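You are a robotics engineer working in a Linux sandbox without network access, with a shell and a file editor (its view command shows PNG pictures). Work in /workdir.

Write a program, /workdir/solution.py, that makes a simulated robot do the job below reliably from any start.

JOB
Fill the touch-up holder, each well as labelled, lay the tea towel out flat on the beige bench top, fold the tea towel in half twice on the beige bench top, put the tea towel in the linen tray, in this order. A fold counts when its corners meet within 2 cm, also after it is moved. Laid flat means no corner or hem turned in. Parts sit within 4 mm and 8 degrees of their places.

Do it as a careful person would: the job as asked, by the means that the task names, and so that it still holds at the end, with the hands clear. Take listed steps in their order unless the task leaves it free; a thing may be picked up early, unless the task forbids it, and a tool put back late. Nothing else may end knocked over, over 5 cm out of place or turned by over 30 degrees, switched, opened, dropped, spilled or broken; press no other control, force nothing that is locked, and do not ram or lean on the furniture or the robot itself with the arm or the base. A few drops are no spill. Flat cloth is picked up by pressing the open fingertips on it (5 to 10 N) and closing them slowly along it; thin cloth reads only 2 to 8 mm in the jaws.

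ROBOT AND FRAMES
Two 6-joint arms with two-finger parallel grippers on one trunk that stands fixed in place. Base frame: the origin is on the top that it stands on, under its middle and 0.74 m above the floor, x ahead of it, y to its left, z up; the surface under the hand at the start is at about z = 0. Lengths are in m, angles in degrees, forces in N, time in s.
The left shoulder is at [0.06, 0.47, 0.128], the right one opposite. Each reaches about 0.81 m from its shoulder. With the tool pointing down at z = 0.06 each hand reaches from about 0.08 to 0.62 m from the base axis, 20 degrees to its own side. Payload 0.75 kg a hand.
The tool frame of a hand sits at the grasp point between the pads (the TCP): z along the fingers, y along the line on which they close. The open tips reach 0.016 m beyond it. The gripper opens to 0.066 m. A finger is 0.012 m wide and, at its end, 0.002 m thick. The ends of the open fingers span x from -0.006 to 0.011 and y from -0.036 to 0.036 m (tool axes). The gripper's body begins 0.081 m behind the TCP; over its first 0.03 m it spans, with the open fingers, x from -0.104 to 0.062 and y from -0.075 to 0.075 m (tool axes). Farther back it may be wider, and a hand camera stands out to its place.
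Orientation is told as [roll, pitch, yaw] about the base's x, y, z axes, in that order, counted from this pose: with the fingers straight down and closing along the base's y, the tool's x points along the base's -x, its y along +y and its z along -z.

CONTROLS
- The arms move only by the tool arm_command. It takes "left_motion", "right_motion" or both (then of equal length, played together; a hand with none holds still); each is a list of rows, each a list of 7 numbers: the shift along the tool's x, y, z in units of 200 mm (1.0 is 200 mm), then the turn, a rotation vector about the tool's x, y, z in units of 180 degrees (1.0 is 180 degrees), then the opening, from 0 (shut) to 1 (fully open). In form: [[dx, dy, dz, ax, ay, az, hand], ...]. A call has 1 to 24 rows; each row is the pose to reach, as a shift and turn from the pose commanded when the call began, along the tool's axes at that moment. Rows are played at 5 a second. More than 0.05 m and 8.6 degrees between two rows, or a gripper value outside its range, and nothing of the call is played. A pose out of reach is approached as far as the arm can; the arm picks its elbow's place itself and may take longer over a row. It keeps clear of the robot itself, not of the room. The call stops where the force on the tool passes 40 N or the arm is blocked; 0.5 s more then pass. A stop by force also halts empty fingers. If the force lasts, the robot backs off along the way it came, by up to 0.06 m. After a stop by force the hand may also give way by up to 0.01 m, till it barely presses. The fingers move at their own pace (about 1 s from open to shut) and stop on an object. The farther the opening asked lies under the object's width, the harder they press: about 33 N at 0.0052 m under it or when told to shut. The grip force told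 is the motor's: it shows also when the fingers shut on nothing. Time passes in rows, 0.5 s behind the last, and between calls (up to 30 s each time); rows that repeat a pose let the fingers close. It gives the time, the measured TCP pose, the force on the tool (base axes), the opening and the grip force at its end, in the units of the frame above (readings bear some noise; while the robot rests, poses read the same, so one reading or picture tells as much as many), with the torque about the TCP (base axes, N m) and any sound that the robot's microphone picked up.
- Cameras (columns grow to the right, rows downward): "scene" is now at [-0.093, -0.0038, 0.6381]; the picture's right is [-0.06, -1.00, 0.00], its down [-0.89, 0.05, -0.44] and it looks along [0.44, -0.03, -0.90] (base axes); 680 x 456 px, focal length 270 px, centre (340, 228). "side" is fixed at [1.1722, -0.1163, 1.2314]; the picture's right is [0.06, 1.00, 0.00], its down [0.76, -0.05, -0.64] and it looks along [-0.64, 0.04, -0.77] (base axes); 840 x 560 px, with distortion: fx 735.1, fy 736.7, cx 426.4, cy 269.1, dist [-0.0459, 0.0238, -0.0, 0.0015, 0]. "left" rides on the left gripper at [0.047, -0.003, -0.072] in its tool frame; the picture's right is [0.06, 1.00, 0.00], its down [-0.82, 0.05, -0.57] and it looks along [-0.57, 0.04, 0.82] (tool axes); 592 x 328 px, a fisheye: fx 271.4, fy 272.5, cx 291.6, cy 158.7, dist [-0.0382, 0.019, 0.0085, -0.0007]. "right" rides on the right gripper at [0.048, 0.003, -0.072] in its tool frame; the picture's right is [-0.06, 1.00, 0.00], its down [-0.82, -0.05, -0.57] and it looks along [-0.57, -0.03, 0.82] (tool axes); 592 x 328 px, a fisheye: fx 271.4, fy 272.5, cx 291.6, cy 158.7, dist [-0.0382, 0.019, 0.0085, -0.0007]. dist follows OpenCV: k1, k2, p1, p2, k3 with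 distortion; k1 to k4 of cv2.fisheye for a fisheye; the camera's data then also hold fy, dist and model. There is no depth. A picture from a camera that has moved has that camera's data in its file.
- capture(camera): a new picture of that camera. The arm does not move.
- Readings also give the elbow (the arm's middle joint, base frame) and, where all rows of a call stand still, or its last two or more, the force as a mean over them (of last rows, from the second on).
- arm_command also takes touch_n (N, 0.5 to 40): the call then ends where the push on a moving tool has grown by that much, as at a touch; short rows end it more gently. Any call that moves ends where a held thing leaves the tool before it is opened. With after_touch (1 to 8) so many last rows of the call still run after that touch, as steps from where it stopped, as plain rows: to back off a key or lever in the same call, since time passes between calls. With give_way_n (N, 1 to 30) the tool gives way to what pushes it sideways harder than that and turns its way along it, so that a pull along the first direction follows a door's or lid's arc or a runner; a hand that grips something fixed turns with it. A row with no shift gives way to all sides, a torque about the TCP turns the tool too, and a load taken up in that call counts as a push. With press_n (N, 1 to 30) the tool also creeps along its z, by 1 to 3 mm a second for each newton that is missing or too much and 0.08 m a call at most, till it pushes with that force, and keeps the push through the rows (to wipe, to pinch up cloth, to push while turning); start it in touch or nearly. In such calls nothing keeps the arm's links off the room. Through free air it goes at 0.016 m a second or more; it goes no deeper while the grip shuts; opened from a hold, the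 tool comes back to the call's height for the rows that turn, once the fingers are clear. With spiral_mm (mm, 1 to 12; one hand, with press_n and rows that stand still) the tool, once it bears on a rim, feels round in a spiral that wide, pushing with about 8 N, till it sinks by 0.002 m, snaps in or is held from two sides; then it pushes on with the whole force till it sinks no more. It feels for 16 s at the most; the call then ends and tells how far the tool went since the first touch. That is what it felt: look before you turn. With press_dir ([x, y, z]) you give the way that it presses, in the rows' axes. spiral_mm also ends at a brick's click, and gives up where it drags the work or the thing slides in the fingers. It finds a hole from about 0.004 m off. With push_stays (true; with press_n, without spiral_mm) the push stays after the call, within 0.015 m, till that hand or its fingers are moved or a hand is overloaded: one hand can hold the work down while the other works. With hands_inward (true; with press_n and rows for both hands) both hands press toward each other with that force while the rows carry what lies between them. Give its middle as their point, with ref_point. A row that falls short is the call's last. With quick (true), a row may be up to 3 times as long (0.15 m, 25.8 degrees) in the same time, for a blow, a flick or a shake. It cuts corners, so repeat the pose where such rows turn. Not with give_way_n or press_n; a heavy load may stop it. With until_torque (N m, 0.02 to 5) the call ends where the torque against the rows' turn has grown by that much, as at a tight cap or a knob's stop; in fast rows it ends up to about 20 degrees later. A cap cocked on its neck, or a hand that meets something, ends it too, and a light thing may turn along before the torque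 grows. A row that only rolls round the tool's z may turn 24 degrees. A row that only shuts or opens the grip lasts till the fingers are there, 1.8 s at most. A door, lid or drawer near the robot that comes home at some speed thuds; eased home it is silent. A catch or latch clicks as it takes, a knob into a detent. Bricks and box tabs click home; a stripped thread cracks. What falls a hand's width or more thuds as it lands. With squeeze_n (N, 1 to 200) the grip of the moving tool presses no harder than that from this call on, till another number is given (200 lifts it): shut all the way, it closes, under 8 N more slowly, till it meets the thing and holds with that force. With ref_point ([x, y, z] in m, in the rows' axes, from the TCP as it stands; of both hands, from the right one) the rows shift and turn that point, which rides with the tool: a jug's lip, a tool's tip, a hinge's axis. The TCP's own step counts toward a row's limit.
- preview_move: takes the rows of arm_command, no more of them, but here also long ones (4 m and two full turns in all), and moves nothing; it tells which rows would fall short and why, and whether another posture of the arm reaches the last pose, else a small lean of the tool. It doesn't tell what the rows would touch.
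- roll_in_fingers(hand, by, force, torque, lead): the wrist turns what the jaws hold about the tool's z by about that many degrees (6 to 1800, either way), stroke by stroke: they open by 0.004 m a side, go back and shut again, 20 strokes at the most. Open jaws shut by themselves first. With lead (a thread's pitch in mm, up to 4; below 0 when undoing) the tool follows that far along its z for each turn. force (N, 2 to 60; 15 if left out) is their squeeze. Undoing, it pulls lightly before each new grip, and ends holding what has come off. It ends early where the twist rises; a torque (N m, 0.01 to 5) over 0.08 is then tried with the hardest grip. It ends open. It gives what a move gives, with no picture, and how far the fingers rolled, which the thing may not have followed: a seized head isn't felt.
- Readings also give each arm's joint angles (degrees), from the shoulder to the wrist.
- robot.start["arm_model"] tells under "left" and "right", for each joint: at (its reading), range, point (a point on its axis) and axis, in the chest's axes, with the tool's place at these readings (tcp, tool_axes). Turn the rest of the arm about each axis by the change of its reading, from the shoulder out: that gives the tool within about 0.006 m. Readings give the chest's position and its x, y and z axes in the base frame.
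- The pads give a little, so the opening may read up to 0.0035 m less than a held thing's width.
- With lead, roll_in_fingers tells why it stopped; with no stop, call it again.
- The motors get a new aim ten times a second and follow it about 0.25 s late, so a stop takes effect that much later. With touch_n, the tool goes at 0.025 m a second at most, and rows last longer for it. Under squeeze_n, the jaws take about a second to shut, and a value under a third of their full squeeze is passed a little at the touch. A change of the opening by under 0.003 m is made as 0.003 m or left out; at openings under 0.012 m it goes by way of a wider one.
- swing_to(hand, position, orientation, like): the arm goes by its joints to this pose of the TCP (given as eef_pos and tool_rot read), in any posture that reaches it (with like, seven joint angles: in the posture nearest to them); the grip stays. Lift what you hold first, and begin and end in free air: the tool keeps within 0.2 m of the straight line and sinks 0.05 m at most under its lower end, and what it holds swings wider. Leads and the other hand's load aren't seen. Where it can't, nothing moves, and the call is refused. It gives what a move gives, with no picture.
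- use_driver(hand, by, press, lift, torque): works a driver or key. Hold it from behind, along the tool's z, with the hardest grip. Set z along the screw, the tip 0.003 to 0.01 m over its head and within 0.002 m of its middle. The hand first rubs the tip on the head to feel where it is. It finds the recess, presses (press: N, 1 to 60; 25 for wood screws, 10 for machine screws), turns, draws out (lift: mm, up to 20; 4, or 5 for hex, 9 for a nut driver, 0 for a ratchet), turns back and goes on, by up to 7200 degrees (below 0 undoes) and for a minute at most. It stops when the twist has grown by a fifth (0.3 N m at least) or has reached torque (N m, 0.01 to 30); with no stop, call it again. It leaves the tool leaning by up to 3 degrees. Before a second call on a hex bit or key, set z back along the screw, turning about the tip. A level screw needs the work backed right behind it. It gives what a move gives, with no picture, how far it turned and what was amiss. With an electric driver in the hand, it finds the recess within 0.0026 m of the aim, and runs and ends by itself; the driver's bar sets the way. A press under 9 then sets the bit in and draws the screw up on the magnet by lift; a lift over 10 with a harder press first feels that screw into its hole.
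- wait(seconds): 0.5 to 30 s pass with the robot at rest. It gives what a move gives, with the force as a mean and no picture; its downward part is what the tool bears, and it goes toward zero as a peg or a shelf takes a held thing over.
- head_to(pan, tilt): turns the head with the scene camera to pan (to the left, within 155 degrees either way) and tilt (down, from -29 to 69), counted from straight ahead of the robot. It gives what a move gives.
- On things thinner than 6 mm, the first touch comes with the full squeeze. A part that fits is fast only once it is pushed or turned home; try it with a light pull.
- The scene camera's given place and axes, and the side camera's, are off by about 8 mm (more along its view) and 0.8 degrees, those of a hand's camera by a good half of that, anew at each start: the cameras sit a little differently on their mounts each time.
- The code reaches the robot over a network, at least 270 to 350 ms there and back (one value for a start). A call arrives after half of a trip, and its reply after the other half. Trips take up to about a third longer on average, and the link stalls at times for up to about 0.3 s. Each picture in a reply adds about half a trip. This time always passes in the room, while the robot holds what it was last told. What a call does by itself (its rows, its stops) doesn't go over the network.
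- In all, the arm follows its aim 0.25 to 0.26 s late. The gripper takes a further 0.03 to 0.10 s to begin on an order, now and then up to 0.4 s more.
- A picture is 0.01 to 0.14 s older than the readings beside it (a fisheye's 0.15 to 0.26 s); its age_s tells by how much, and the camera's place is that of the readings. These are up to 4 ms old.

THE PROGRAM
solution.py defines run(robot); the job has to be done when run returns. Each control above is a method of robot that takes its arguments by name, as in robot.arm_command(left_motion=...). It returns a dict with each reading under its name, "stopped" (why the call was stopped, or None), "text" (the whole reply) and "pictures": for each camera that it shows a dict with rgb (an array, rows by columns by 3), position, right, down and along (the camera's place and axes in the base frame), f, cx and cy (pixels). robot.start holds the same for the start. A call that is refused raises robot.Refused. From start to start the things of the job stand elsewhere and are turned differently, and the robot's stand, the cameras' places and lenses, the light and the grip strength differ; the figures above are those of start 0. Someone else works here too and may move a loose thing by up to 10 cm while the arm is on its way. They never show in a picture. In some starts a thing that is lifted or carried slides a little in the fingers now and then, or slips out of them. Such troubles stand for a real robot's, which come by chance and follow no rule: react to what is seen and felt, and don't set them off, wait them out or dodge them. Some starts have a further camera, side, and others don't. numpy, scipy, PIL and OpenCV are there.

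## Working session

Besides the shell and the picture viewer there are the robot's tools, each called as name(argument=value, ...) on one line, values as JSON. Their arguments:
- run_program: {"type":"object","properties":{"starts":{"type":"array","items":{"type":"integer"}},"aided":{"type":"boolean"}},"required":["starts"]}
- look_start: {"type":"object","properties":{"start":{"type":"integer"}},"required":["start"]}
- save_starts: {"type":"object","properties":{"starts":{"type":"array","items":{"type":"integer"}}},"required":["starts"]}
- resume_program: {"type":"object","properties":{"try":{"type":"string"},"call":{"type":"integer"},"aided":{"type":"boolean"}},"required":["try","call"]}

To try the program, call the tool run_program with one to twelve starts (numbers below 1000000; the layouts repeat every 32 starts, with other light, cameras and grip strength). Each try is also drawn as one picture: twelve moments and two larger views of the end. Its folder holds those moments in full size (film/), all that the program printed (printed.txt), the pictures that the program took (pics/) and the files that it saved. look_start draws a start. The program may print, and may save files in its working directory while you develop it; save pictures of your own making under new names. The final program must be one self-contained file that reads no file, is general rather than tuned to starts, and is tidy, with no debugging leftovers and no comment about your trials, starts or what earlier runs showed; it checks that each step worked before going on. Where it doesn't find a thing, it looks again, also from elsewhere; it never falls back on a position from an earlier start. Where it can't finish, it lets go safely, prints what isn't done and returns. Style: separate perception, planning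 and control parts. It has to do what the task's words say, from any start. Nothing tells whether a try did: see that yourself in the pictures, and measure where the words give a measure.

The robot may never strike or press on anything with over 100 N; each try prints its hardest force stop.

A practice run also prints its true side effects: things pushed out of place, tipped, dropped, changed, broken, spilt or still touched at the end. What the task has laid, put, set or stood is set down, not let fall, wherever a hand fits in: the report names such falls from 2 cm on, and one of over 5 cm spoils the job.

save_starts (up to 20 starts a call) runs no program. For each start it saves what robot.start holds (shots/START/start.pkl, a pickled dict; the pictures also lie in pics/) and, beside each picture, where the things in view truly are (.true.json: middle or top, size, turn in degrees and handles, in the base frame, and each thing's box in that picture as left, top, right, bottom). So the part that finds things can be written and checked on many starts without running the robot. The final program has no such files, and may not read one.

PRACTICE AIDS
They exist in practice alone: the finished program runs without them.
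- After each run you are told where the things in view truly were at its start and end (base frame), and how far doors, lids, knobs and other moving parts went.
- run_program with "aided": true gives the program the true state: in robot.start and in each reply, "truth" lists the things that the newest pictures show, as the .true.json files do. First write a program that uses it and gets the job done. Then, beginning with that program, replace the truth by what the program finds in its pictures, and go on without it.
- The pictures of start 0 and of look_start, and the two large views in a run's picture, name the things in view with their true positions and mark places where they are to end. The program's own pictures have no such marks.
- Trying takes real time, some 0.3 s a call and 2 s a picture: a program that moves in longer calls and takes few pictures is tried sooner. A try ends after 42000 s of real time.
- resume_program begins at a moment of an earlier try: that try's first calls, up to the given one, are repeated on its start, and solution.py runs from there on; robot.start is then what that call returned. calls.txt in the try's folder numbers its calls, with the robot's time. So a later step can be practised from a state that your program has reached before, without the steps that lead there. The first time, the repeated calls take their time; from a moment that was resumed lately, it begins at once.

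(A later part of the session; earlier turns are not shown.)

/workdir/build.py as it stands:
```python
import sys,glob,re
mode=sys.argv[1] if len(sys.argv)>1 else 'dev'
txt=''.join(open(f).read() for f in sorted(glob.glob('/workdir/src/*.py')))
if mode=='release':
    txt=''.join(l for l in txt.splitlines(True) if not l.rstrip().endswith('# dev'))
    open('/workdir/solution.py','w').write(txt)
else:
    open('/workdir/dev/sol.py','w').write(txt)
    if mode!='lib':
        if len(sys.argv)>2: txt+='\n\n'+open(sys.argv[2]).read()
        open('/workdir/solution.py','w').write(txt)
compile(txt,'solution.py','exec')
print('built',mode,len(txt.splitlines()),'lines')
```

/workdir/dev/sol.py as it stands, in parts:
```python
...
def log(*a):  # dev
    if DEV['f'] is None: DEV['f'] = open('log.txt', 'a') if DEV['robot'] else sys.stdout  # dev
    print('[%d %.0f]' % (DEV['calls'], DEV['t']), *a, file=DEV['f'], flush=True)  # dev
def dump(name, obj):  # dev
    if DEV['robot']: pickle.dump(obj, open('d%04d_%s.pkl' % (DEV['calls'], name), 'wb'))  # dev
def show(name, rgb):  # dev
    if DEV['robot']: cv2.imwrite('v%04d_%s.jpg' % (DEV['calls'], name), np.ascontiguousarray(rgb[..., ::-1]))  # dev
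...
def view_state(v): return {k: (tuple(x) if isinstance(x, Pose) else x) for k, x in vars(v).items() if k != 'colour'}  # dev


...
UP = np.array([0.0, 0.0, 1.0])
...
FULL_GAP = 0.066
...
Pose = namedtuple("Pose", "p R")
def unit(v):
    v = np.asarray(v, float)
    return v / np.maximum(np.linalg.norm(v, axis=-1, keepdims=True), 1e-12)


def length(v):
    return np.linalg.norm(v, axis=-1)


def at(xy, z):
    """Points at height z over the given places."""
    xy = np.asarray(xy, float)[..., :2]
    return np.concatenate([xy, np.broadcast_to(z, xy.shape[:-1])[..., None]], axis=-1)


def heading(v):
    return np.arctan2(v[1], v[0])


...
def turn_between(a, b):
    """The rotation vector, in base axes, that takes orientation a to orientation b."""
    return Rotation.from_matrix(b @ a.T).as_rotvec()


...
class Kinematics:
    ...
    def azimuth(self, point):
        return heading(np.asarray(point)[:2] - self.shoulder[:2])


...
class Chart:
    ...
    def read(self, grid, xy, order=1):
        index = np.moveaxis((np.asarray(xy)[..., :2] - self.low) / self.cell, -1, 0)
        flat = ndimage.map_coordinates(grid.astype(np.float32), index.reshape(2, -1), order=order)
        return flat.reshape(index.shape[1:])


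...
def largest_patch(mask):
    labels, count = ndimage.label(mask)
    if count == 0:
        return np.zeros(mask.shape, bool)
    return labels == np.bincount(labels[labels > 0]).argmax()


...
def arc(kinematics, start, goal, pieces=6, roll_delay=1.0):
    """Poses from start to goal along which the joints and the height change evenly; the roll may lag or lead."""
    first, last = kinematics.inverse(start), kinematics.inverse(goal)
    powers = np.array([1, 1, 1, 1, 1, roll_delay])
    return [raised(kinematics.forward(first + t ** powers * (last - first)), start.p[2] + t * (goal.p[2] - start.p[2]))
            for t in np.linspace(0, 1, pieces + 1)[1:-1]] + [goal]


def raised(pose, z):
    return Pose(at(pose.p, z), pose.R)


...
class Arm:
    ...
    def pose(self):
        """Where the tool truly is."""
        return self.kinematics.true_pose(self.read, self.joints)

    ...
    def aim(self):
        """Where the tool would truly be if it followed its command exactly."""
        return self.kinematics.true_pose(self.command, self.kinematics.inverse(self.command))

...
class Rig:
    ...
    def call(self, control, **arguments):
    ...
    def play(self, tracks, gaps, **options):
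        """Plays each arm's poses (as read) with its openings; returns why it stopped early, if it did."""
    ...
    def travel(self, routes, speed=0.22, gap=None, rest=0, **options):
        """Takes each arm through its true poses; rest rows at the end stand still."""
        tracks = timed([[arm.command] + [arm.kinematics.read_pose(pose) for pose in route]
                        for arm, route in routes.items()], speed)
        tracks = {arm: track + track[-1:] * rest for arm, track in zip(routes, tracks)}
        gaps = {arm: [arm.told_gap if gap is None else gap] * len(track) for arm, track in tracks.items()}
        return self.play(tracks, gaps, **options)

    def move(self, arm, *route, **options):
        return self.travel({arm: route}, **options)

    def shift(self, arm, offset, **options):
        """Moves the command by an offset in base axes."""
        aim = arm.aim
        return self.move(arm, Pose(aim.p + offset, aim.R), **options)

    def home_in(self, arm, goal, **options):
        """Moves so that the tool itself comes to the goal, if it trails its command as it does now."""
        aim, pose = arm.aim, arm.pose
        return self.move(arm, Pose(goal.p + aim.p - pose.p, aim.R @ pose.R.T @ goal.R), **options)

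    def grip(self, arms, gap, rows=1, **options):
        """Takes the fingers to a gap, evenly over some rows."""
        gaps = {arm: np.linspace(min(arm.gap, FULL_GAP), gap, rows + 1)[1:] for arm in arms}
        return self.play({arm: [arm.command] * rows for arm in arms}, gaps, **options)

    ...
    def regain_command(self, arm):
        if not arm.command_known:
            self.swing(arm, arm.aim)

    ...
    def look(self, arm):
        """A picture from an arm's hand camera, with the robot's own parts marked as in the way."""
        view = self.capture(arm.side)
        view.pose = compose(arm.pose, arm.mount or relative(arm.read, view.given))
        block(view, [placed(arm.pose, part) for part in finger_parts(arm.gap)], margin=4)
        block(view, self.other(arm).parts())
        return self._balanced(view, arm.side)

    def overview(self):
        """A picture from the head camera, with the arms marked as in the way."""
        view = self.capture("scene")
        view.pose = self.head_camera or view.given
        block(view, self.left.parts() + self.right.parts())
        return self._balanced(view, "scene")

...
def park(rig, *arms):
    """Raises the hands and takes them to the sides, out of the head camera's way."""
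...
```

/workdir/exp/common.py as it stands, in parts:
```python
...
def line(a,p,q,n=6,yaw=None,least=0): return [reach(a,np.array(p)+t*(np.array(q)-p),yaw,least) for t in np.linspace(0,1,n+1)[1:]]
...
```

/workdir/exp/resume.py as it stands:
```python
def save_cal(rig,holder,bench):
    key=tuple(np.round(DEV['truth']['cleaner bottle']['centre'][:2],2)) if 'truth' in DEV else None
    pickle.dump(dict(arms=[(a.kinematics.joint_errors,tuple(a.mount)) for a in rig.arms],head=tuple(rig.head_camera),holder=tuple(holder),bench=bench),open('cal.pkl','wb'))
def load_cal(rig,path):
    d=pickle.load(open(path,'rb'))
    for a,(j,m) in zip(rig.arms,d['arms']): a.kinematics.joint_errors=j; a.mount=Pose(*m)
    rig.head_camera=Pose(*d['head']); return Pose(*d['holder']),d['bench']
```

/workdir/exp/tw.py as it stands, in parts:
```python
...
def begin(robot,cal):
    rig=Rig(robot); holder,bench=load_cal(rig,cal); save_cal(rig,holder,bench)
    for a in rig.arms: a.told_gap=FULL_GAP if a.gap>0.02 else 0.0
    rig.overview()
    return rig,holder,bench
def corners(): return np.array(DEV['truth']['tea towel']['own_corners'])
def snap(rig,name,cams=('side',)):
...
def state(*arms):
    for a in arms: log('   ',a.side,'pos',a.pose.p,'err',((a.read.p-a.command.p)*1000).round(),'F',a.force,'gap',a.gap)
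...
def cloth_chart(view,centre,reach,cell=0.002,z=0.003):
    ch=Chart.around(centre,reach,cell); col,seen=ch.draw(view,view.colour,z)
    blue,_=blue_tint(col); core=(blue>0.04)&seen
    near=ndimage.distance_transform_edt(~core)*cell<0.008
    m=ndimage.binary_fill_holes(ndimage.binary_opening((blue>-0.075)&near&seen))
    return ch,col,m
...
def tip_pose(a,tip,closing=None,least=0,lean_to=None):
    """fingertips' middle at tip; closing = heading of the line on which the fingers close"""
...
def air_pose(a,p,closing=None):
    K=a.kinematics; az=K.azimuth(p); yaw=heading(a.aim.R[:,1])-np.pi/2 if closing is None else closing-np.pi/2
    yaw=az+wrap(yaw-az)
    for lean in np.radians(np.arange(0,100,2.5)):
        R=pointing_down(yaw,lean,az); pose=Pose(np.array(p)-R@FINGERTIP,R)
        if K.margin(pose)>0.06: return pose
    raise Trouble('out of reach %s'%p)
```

View /workdir/tmp/a.png

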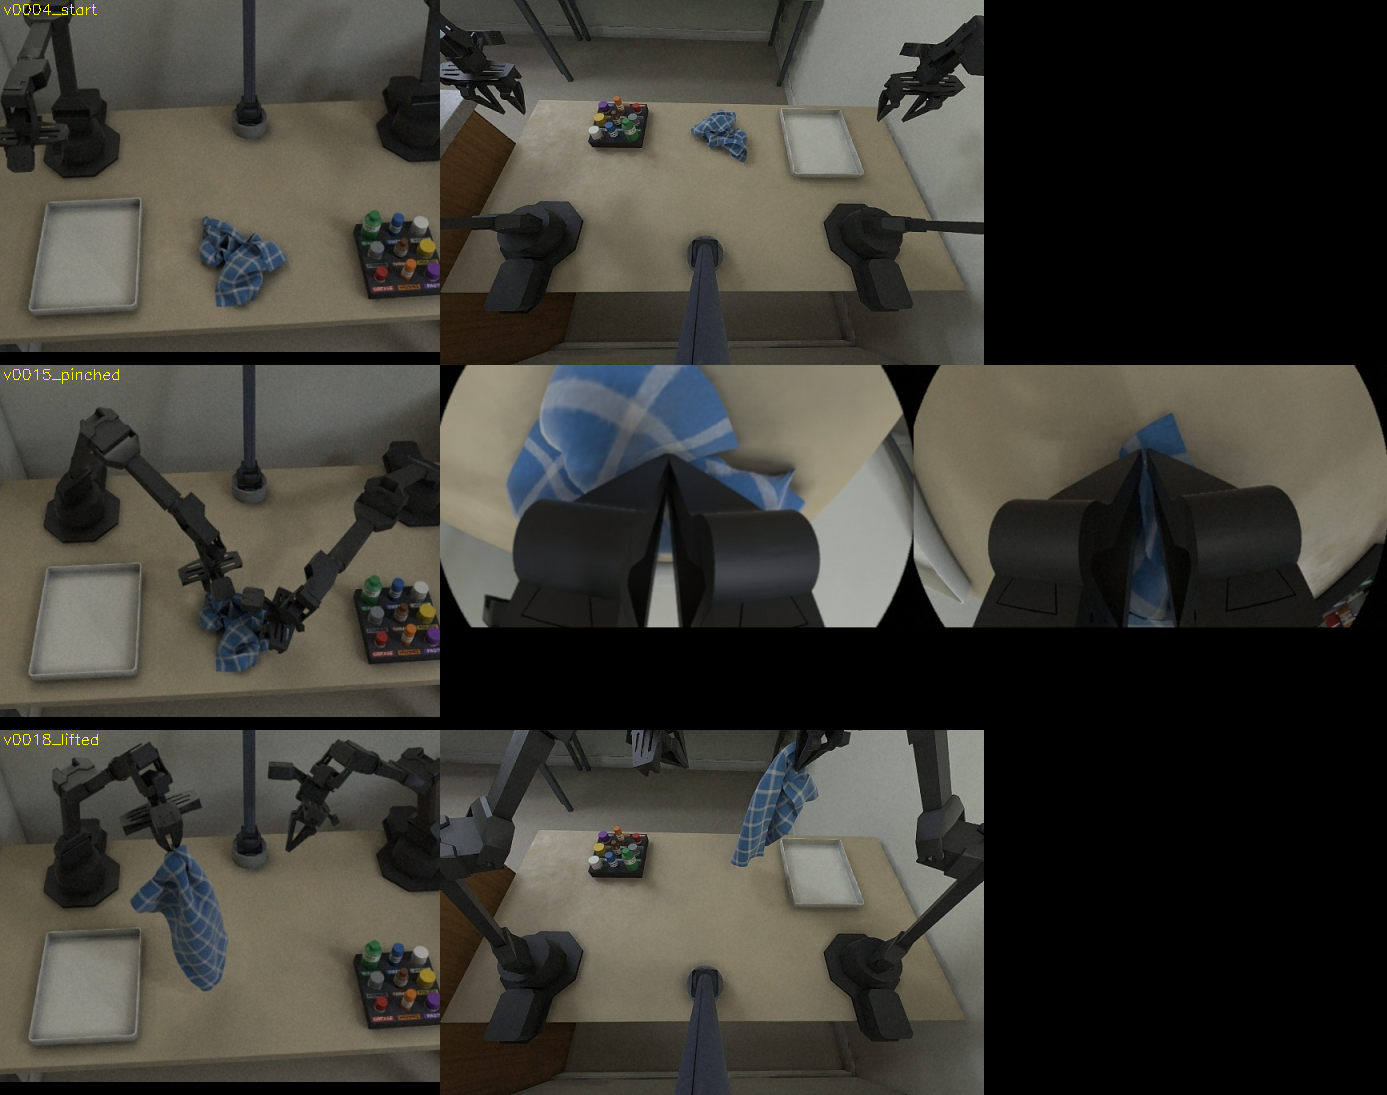

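```bash
cd /workdir; cat >> exp/tw.py <<'EOF'
def corner_in(ch,m,near,outward,reach=0.08):
    P=ch.places[m]; P=P[length(P-near[:2])<reach]
    for _ in range(4):
        s=P@outward; t=P[s>s.max()-0.001].mean(0); Q=P[length(P-t)<0.035]; d=unit(Q.mean(0)-t); outward=-d
        P=P[length(P-t)<0.05]
    return t,d,np.degrees(len(Q)*ch.cell**2/(0.035**2/2))
def cross(rig,goals,z=0.17,**kw):
    def route(a,g):
        s=raised(a.aim,max(a.aim.p[2],z)); return [s]+arc(a.kinematics,s,raised(g,max(z,g.p[2])))+[g]
    rig.travel({a:route(a,g) for a,g in goals.items()},**kw)
    for a in goals: rig.regain_command(a)
def take_corner(rig,a,t,d,inset=0.022,closing=np.pi/2,gap=0.035,name='corner',side=0.0):
    g=tip_pose(a,at(t+inset*d,0.0),heading(d)+closing)
    cross(rig,{a:Pose(g.p-0.11*g.R[:,2]*0+0.11*UP,g.R)},gap=FULL_GAP,rest=1)
    v=rig.look(a); ch,col,m=cloth_chart(v,t,0.09,0.001); t2,d2,ang=corner_in(ch,m,t,-d,0.05)
    dump(name,view_state(v))
    im=np.clip(col,0,255).astype(np.uint8).copy(); im[m^ndimage.binary_erosion(m)]=(255,0,0)
    P=lambda p:tuple(int(x) for x in ((p-ch.low)/ch.cell)[::-1]); cv2.line(im,P(t2),P(t2+inset*d2),(0,255,0),1); show(name,cv2.resize(im[::-1,::-1],None,fx=2,fy=2))
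    c=corners(); i=length(c[:,:2]-t2).argmin(); log('corner',t,'->',t2,'d',d2,'angle %.0f'%ang,'truth',i,((c[i]-at(t2,0))*1000).round())
    for k in range(3):
        g=tip_pose(a,at(t2+(inset+0.01*k)*d2,0.0),heading(d2)+closing)
        if length(turn_between(g.R,a.aim.R))>1.2: cross(rig,{a:raised(g,0.12)})
        rig.move(a,raised(g,g.p[2]+0.07),raised(g,g.p[2]+0.03),speed=0.12,gap=gap)
        rig.home_in(a,raised(g,g.p[2]-0.012),touch_n=5)
        rig.grip([a],0.0,rows=8,press_n=6,press_dir=(-UP@a.command.R).tolist()); state(a)
        rig.shift(a,0.03*UP,speed=0.1)
        if a.gap>0.0008: break
    rig.regain_command(a)
    return a.pose.R.T@at(d2,0)
def shake(rig,arms,v,n=4,**kw):
    tr={a:[Pose(a.command.p+s*np.array(v),a.command.R) for s in [1,-1]*n+[0]] for a in arms}
    rig.play(tr,{a:[a.told_gap]*(2*n+1) for a in arms},**kw)
def fly(rig,a,*pts,speed=0.2,**kw):
    """to tip points with the fingers closing across the arm"""
    route=[]; last=a.aim
    for p in pts:
        route.append(air_pose(a,p,a.kinematics.azimuth(p)+np.pi/2))
    return rig.move(a,*(arc(a.kinematics,a.aim,route[0])+route[1:]),speed=speed,**kw)
def head_tip(rig,near,outward,name):
    v=rig.overview(); ch,col,m=cloth_chart(v,near,0.25); dump(name,view_state(v))
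    m=largest_patch(m&(length(ch.places-near)<0.2)); return corner_in(ch,m,near,outward,0.2)[:2]
EOF
cat > exp/e9.py <<'EOF'
exec(open('/workdir/exp/tw.py').read())
def run(robot):
    rig,holder,bench=begin(robot,'/workdir/runs/016_start0/cal.pkl'); L,R=rig.arms
    y=-0.05
    t,d=head_tip(rig,np.array([0.43,-0.06]),unit([-1,-0.3]),'h0')
    take_corner(rig,R,t,d)
    hold,other,s=R,L,-1
    for k in range(2):
        fly(rig,hold,[0.33,y,0.3],[0.33,y-0.0*s,0.56]); snap(rig,'hang')
        shake(rig,[hold],[0,0,0.024]); rig.call('wait',seconds=1.5); snap(rig,'shaken',('side','scene'))
        low=corners()[:,2].min(); z=0.56-low
        fly(rig,hold,[0.33,y-0.10*s,z+0.02],[0.33,y+0.0*s,z-0.06],[0.33,y+0.16*s,z-0.22],speed=0.12); snap(rig,'dragged',('side','scene'))
        t,d=head_tip(rig,np.array([0.33,y-0.08*s]),np.array([0,-s]),'h1')
        take_corner(rig,other,t,d); snap(rig,'second')
        if k==0:
            fly(rig,other,[0.33,y-0.12*s,0.35]); rig.grip([hold],0.04); park(rig,hold); hold,other,s=other,hold,-s
    def both(x,half,z): return {a:[air_pose(a,[x,y+q*half,z],np.pi/2*0+a.kinematics.azimuth([x,y+q*half])+np.pi/2)] for a,q in ((L,1),(R,-1))}
    r=both(0.36,0.15,0.36); rig.travel({a:arc(a.kinematics,a.aim,r[a][0]) for a in r}); snap(rig,'both')
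    for half in (0.18,0.20,0.21,0.22,0.23):
        stop=rig.travel(both(0.36,half,0.36),speed=0.05,rest=2); state(L,R); snap(rig,'half%.0f'%(half*1000),('side','scene'))
        if abs(L.force[1]-R.force[1])>16: break
EOF
python3 build.py dev exp/e9.py
```

```text
built dev 1684 lines
```

resume_program(try="runs/016_start0", call=239, aided=true)

```text
start 0: the program crashed; ended at 515 s after 47 calls; force stops 0; side effects: none; picture: runs/019_start0/film.png
truly, at the start (base frame, m): cleaner bottle middle [0.035, 0.133, 0.053], turned -175.0 degrees; swab tube middle [0.122, 0.154, 0.043], turned -133.0 degrees; cavity paint pot middle [0.221, 0.215, 0.03], turned 92.0 degrees; primer pot middle [0.304, 0.379, 0.03], turned -76.0 degrees; thinner bottle middle [0.389, 0.181, 0.04], turned 47.0 degrees; polish jar middle [0.181, 0.385, 0.028], turned 116.0 degrees; grease pot middle [0.268, 0.461, 0.028], turned -78.0 degrees; brush tube middle [0.024, 0.278, 0.043], turned 170.0 degrees; sanding paste pot middle [0.326, 0.313, 0.028], turned -26.0 degrees; tea towel middle [0.434, -0.061, 0.021], its own corners [[0.446, -0.108, 0.002], [0.314, -0.132, 0.01], [0.495, 0.01, 0.03], [0.559, -0.116, 0.001]], 22% lying open; beige bench top top [0.26, -0.02, 0.0], turned 90.0 degrees; tray top [0.41, -0.415, 0.004], turned 90.0 degrees; touch-up holder middle [0.475, 0.32, 0.016], turned 90.0 degrees; linen tray middle [0.41, -0.415, 0.015], turned 90.0 degrees
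truly, at the end (base frame, m): cleaner bottle middle [0.403, 0.261, 0.059], turned -161.0 degrees; swab tube middle [0.402, 0.322, 0.049], turned -78.0 degrees; cavity paint pot middle [0.402, 0.383, 0.036], turned 136.0 degrees; primer pot middle [0.464, 0.262, 0.036], turned -83.0 degrees; thinner bottle middle [0.463, 0.321, 0.046], turned 38.0 degrees; polish jar middle [0.465, 0.382, 0.034], turned 139.0 degrees; grease pot middle [0.525, 0.261, 0.034], turned -100.0 degrees; brush tube middle [0.526, 0.321, 0.049], turned -106.0 degrees; sanding paste pot middle [0.526, 0.382, 0.034], turned -5.0 degrees; tea towel middle [0.362, -0.126, 0.014], its own corners [[0.314, -0.156, 0.001], [0.24, -0.217, 0.001], [0.361, -0.039, 0.001], [0.417, 0.032, 0.001]], 36% lying open; beige bench top top [0.26, -0.02, 0.0], turned 90.0 degrees; tray top [0.41, -0.415, 0.004], turned 90.0 degrees; linen tray middle [0.41, -0.415, 0.015], turned 90.0 degrees
Traceback (most recent call last):
  File "solution.py", line 1675, in run
    fly(rig,hold,[0.33,y-0.10*s,z+0.02],[0.33,y+0.0*s,z-0.06],[0.33,y+0.16*s,z-0.22],speed=0.12); snap(rig,'dragged',('side','scene'))
    ~~~^^^^^^^^^^^^^^^^^^^^^^^^^^^^^^^^^^^^^^^^^^^^^^^^^^^^^^^^^^^^^^^^^^^^^^^^^^^^^^^^^^^^^^^^^
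  File "<string>", line 103, in fly
  File "<string>", line 66, in air_pose
<run_path>.Trouble: out of reach [0.33, -0.15000000000000002, np.float64(0.5790000000000001)]
```

```bash
cd /workdir && ls && wc -l src/*.py exp/*.py && cat exp/tw.py && cat exp/e9.py && cat runs/019_start0/log.txt | tail -50 && ls runs/019_start0
```

```text
build.py
dev
exp
pics
runs
shots
solution.py
src
start0
tmp
   31 src/00_head.py
  234 src/10_geometry.py
  228 src/20_see_base.py
  153 src/21_see_holder.py
  233 src/22_see_containers.py
  197 src/30_plan.py
  176 src/40_control.py
   90 src/50_setup.py
  319 src/51_fill.py
   32 exp/common.py
   19 exp/e1.py
   25 exp/e2.py
   15 exp/e3.py
   25 exp/e4.py
   11 exp/e5.py
   11 exp/e6.py
   15 exp/e7.py
   15 exp/e8.py
   21 exp/e9.py
    7 exp/resume.py
  107 exp/tw.py
 1964 total
exec(open('/workdir/exp/resume.py').read())
def begin(robot,cal):
    rig=Rig(robot); holder,bench=load_cal(rig,cal); save_cal(rig,holder,bench)
    for a in rig.arms: a.told_gap=FULL_GAP if a.gap>0.02 else 0.0
    rig.overview()
    return rig,holder,bench
def corners(): return np.array(DEV['truth']['tea towel']['own_corners'])
def snap(rig,name,cams=('side',)):
    ims=[]
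    for c in cams:
        im=rig.capture(c).rgb
        ims.append(im[60:500,130:680] if c=='side' else im)
    H=max(i.shape[0] for i in ims)
    show(name, np.hstack([np.pad(i,((0,H-i.shape[0]),(0,0),(0,0))) for i in ims]))
    t=DEV['truth'].get('tea towel'); c=corners()
    log(name,t['own_corners'],'open',t['lies_open'],'top',t['top_z'],'sides',length(c-np.roll(c,-1,0)).round(3),'diag',length(c[:2]-c[2:]).round(3))
    return c
def state(*arms):
    for a in arms: log('   ',a.side,'pos',a.pose.p,'err',((a.read.p-a.command.p)*1000).round(),'F',a.force,'gap',a.gap)
def cloth_mask(view):
    blue,_=blue_tint(view.colour)
    core=(blue>0.04)&(view.blocked==0)
    return core,blue>-0.075
def cloth_chart(view,centre,reach,cell=0.002,z=0.003):
    ch=Chart.around(centre,reach,cell); col,seen=ch.draw(view,view.colour,z)
    blue,_=blue_tint(col); core=(blue>0.04)&seen
    near=ndimage.distance_transform_edt(~core)*cell<0.008
    m=ndimage.binary_fill_holes(ndimage.binary_opening((blue>-0.075)&near&seen))
    return ch,col,m
def inward(view,c,z=0.003):
    ch,col,m=cloth_chart(view,c,0.05,z=z); P=ch.places[m&(length(ch.places-c[:2])<0.04)]
    return unit(P.mean(0)-c[:2])
def tip_pose(a,tip,closing=None,least=0,lean_to=None):
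    """fingertips' middle at tip; closing = heading of the line on which the fingers close"""
    K=a.kinematics; az=K.azimuth(tip)
    best=None
    for lean in np.radians(np.arange(least,80,2.5)):
        for dy in np.radians([0,10,-10,20,-20,30,-30,45,-45,60,-60,90]):
            if dy and lean<np.radians(10)+abs(dy)/2: continue
            yaw=az if closing is None else az+wrap(closing-np.pi/2-az+dy,np.pi)
            R=pointing_down(yaw,lean); pose=Pose(np.array(tip)-R@FINGERTIP,R)
            if K.margin(pose)>0.06: return pose
    raise Trouble('out of reach %s'%tip)
def tip(a): return placed(a.pose,FINGERTIP)
def pinch(rig,goals,gap=0.035,press=6,rows=8):
    """goals: arm -> pose with the tips at the bench"""
    rig.travel({a:[raised(a.aim,max(a.aim.p[2],0.17))]+arc(a.kinematics,raised(a.aim,max(a.aim.p[2],0.17)),raised(g,0.15)) for a,g in goals.items()},gap=gap)
    for a in goals: rig.regain_command(a)
    rig.travel({a:[raised(g,0.06)] for a,g in goals.items()},speed=0.12)
    for a,g in goals.items():
        rig.home_in(a,raised(g,g.p[2]-0.012),touch_n=4); state(a)
        rig.grip([a],0.0,rows=rows,press_n=press,press_dir=(-UP@a.command.R).tolist()); state(a)
def carry(rig,tips,speed=0.15,**kw):
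    """tips: arm -> list of tip points; the hands keep their yaw and lean as needed"""
    routes={}
    for a,pts in tips.items():
        routes[a]=[]; closing=heading(a.aim.R[:,1])
        for p in pts: routes[a].append(air_pose(a,p,closing))
    return rig.travel(routes,speed=speed,**kw)
def air_pose(a,p,closing=None):
    K=a.kinematics; az=K.azimuth(p); yaw=heading(a.aim.R[:,1])-np.pi/2 if closing is None else closing-np.pi/2
    yaw=az+wrap(yaw-az)
    for lean in np.radians(np.arange(0,100,2.5)):
        R=pointing_down(yaw,lean,az); pose=Pose(np.array(p)-R@FINGERTIP,R)
        if K.margin(pose)>0.06: return pose
    raise Trouble('out of reach %s'%p)
def corner_in(ch,m,near,outward,reach=0.08):
    P=ch.places[m]; P=P[length(P-near[:2])<reach]
    for _ in range(4):
        s=P@outward; t=P[s>s.max()-0.001].mean(0); Q=P[length(P-t)<0.035]; d=unit(Q.mean(0)-t); outward=-d
        P=P[length(P-t)<0.05]
    return t,d,np.degrees(len(Q)*ch.cell**2/(0.035**2/2))
def cross(rig,goals,z=0.17,**kw):
    def route(a,g):
        s=raised(a.aim,max(a.aim.p[2],z)); return [s]+arc(a.kinematics,s,raised(g,max(z,g.p[2])))+[g]
    rig.travel({a:route(a,g) for a,g in goals.items()},**kw)
    for a in goals: rig.regain_command(a)
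def take_corner(rig,a,t,d,inset=0.022,closing=np.pi/2,gap=0.035,name='corner',side=0.0):
    g=tip_pose(a,at(t+inset*d,0.0),heading(d)+closing)
    cross(rig,{a:Pose(g.p-0.11*g.R[:,2]*0+0.11*UP,g.R)},gap=FULL_GAP,rest=1)
    v=rig.look(a); ch,col,m=cloth_chart(v,t,0.09,0.001); t2,d2,ang=corner_in(ch,m,t,-d,0.05)
    dump(name,view_state(v))
    im=np.clip(col,0,255).astype(np.uint8).copy(); im[m^ndimage.binary_erosion(m)]=(255,0,0)
    P=lambda p:tuple(int(x) for x in ((p-ch.low)/ch.cell)[::-1]); cv2.line(im,P(t2),P(t2+inset*d2),(0,255,0),1); show(name,cv2.resize(im[::-1,::-1],None,fx=2,fy=2))
    c=corners(); i=length(c[:,:2]-t2).argmin(); log('corner',t,'->',t2,'d',d2,'angle %.0f'%ang,'truth',i,((c[i]-at(t2,0))*1000).round())
    for k in range(3):
        g=tip_pose(a,at(t2+(inset+0.01*k)*d2,0.0),heading(d2)+closing)
        if length(turn_between(g.R,a.aim.R))>1.2: cross(rig,{a:raised(g,0.12)})
        rig.move(a,raised(g,g.p[2]+0.07),raised(g,g.p[2]+0.03),speed=0.12,gap=gap)
        rig.home_in(a,raised(g,g.p[2]-0.012),touch_n=5)
        rig.grip([a],0.0,rows=8,press_n=6,press_dir=(-UP@a.command.R).tolist()); state(a)
        rig.shift(a,0.03*UP,speed=0.1)
        if a.gap>0.0008: break
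    rig.regain_command(a)
    return a.pose.R.T@at(d2,0)
def shake(rig,arms,v,n=4,**kw):
    tr={a:[Pose(a.command.p+s*np.array(v),a.command.R) for s in [1,-1]*n+[0]] for a in arms}
    rig.play(tr,{a:[a.told_gap]*(2*n+1) for a in arms},**kw)
def fly(rig,a,*pts,speed=0.2,**kw):
    """to tip points with the fingers closing across the arm"""
    route=[]; last=a.aim
    for p in pts:
        route.append(air_pose(a,p,a.kinematics.azimuth(p)+np.pi/2))
    return rig.move(a,*(arc(a.kinematics,a.aim,route[0])+route[1:]),speed=speed,**kw)
def head_tip(rig,near,outward,name):
    v=rig.overview(); ch,col,m=cloth_chart(v,near,0.25); dump(name,view_state(v))
    m=largest_patch(m&(length(ch.places-near)<0.2)); return corner_in(ch,m,near,outward,0.2)[:2]
exec(open('/workdir/exp/tw.py').read())
def run(robot):
    rig,holder,bench=begin(robot,'/workdir/runs/016_start0/cal.pkl'); L,R=rig.arms
    y=-0.05
    t,d=head_tip(rig,np.array([0.43,-0.06]),unit([-1,-0.3]),'h0')
    take_corner(rig,R,t,d)
    hold,other,s=R,L,-1
    for k in range(2):
        fly(rig,hold,[0.33,y,0.3],[0.33,y-0.0*s,0.56]); snap(rig,'hang')
        shake(rig,[hold],[0,0,0.024]); rig.call('wait',seconds=1.5); snap(rig,'shaken',('side','scene'))
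        low=corners()[:,2].min(); z=0.56-low
        fly(rig,hold,[0.33,y-0.10*s,z+0.02],[0.33,y+0.0*s,z-0.06],[0.33,y+0.16*s,z-0.22],speed=0.12); snap(rig,'dragged',('side','scene'))
        t,d=head_tip(rig,np.array([0.33,y-0.08*s]),np.array([0,-s]),'h1')
        take_corner(rig,other,t,d); snap(rig,'second')
        if k==0:
            fly(rig,other,[0.33,y-0.12*s,0.35]); rig.grip([hold],0.04); park(rig,hold); hold,other,s=other,hold,-s
    def both(x,half,z): return {a:[air_pose(a,[x,y+q*half,z],np.pi/2*0+a.kinematics.azimuth([x,y+q*half])+np.pi/2)] for a,q in ((L,1),(R,-1))}
    r=both(0.36,0.15,0.36); rig.travel({a:arc(a.kinematics,a.aim,r[a][0]) for a in r}); snap(rig,'both')
    for half in (0.18,0.20,0.21,0.22,0.23):
        stop=rig.travel(both(0.36,half,0.36),speed=0.05,rest=2); state(L,R); snap(rig,'half%.0f'%(half*1000),('side','scene'))
        if abs(L.force[1]-R.force[1])>16: break
[5 433] corner [ 0.312 -0.135] -> [ 0.3125 -0.134 ] d [0.9727 0.232 ] angle 85 truth 1 [ 2.  2. 10.]
[7 438]    stopped: stopped in row 1 (right hand): the force on the tool changed by as much as was asked; the commanded pose now lies on the row's line, as far along as the tool got
[8 444]     right pos [ 0.34   -0.1236  0.0186] err [0. 0. 0.] F [1.2 2.3 6.6] gap 0.0018
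[12 451] hang [[0.309, -0.013, 0.309], [0.335, -0.054, 0.523], [0.323, -0.031, 0.196], [0.418, -0.069, 0.094]] open 0.15 top 0.563 sides [0.219 0.328 0.144 0.247] diag [0.115 0.437]
[13 452]    SHORT right hand out of reach, approached as far as the arm can row 1 (row 1: the arm is stretched; short by 0.007 m and 0.0 degrees)
[16 455] shaken [[0.292, -0.028, 0.342], [0.328, -0.064, 0.554], [0.295, -0.05, 0.231], [0.418, -0.06, 0.126]] open 0.15 top 0.595 sides [0.218 0.325 0.162 0.252] diag [0.113 0.437]
[19 461] dragged [[0.32, -0.156, 0.001], [0.318, -0.22, 0.214], [0.354, -0.043, 0.001], [0.403, 0.033, 0.001]] open 0.3 top 0.227 sides [0.222 0.279 0.09  0.206] diag [0.118 0.341]
[21 467]    SHORT left hand out of reach, approached as far as the arm can row 16 (row 16: the arm is stretched; short by 0.031 m and 6.0 degrees)
[23 468] corner [0.452 0.038] -> [0.4555 0.044 ] d [-0.633  -0.7741] angle 98 truth 3 [-52. -11.   1.]
[25 472]    stopped: stopped in row 1 (left hand): the force on the tool changed by as much as was asked; the commanded pose now lies on the row's line, as far along as the tool got
[26 477]     left pos [0.4421 0.0189 0.0157] err [0. 0. 0.] F [ 5.4 -6.1 12.2] gap 0.0
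[28 480]    SHORT left hand out of reach, approached as far as the arm can row 2 (row 2: the arm is stretched; short by 0.004 m and 0.0 degrees)
[29 482]    stopped: stopped in row 1 (left hand): the force on the tool changed by as much as was asked; the commanded pose now lies on the row's line, as far along as the tool got
[30 487]     left pos [0.4319 0.0149 0.0154] err [0. 0. 0.] F [ 5.9 -6.3  7.5] gap 0.0
[32 489]    SHORT left hand out of reach, approached as far as the arm can row 2 (row 2: the arm is stretched; short by 0.007 m and 0.0 degrees)
[33 491]    stopped: stopped in row 1 (left hand): the force on the tool changed by as much as was asked; the commanded pose now lies on the row's line, as far along as the tool got
[34 496]     left pos [0.4271 0.009  0.0152] err [0. 0. 0.] F [ 5.7 -6.6  8.3] gap 0.0
[37 498] second [[0.32, -0.156, 0.001], [0.317, -0.221, 0.212], [0.361, -0.039, 0.001], [0.417, 0.032, 0.001]] open 0.31 top 0.226 sides [0.221 0.282 0.09  0.212] diag [0.124 0.344]
[43 510] hang [[0.314, -0.156, 0.001], [0.24, -0.217, 0.001], [0.361, -0.039, 0.001], [0.417, 0.032, 0.001]] open 0.36 top 0.056 sides [0.096 0.215 0.09  0.214] diag [0.126 0.305]
[44 512]    SHORT left hand out of reach, approached as far as the arm can row 1 (row 1: the arm is stretched; short by 0.008 m and 0.0 degrees)
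[47 514] shaken [[0.314, -0.156, 0.001], [0.24, -0.217, 0.001], [0.361, -0.039, 0.001], [0.417, 0.032, 0.001]] open 0.36 top 0.056 sides [0.096 0.215 0.09  0.214] diag [0.126 0.305]
cal.pkl
calls.txt
d0002_h0.pkl
d0005_corner.pkl
d0020_h1.pkl
d0023_corner.pkl
film
film.png
log.txt
pics
printed.txt
solution.py
v0005_corner.jpg
v0012_hang.jpg
v0016_shaken.jpg
v0019_dragged.jpg
v0023_corner.jpg
v0037_second.jpg
v0043_hang.jpg
v0047_shaken.jpg
```

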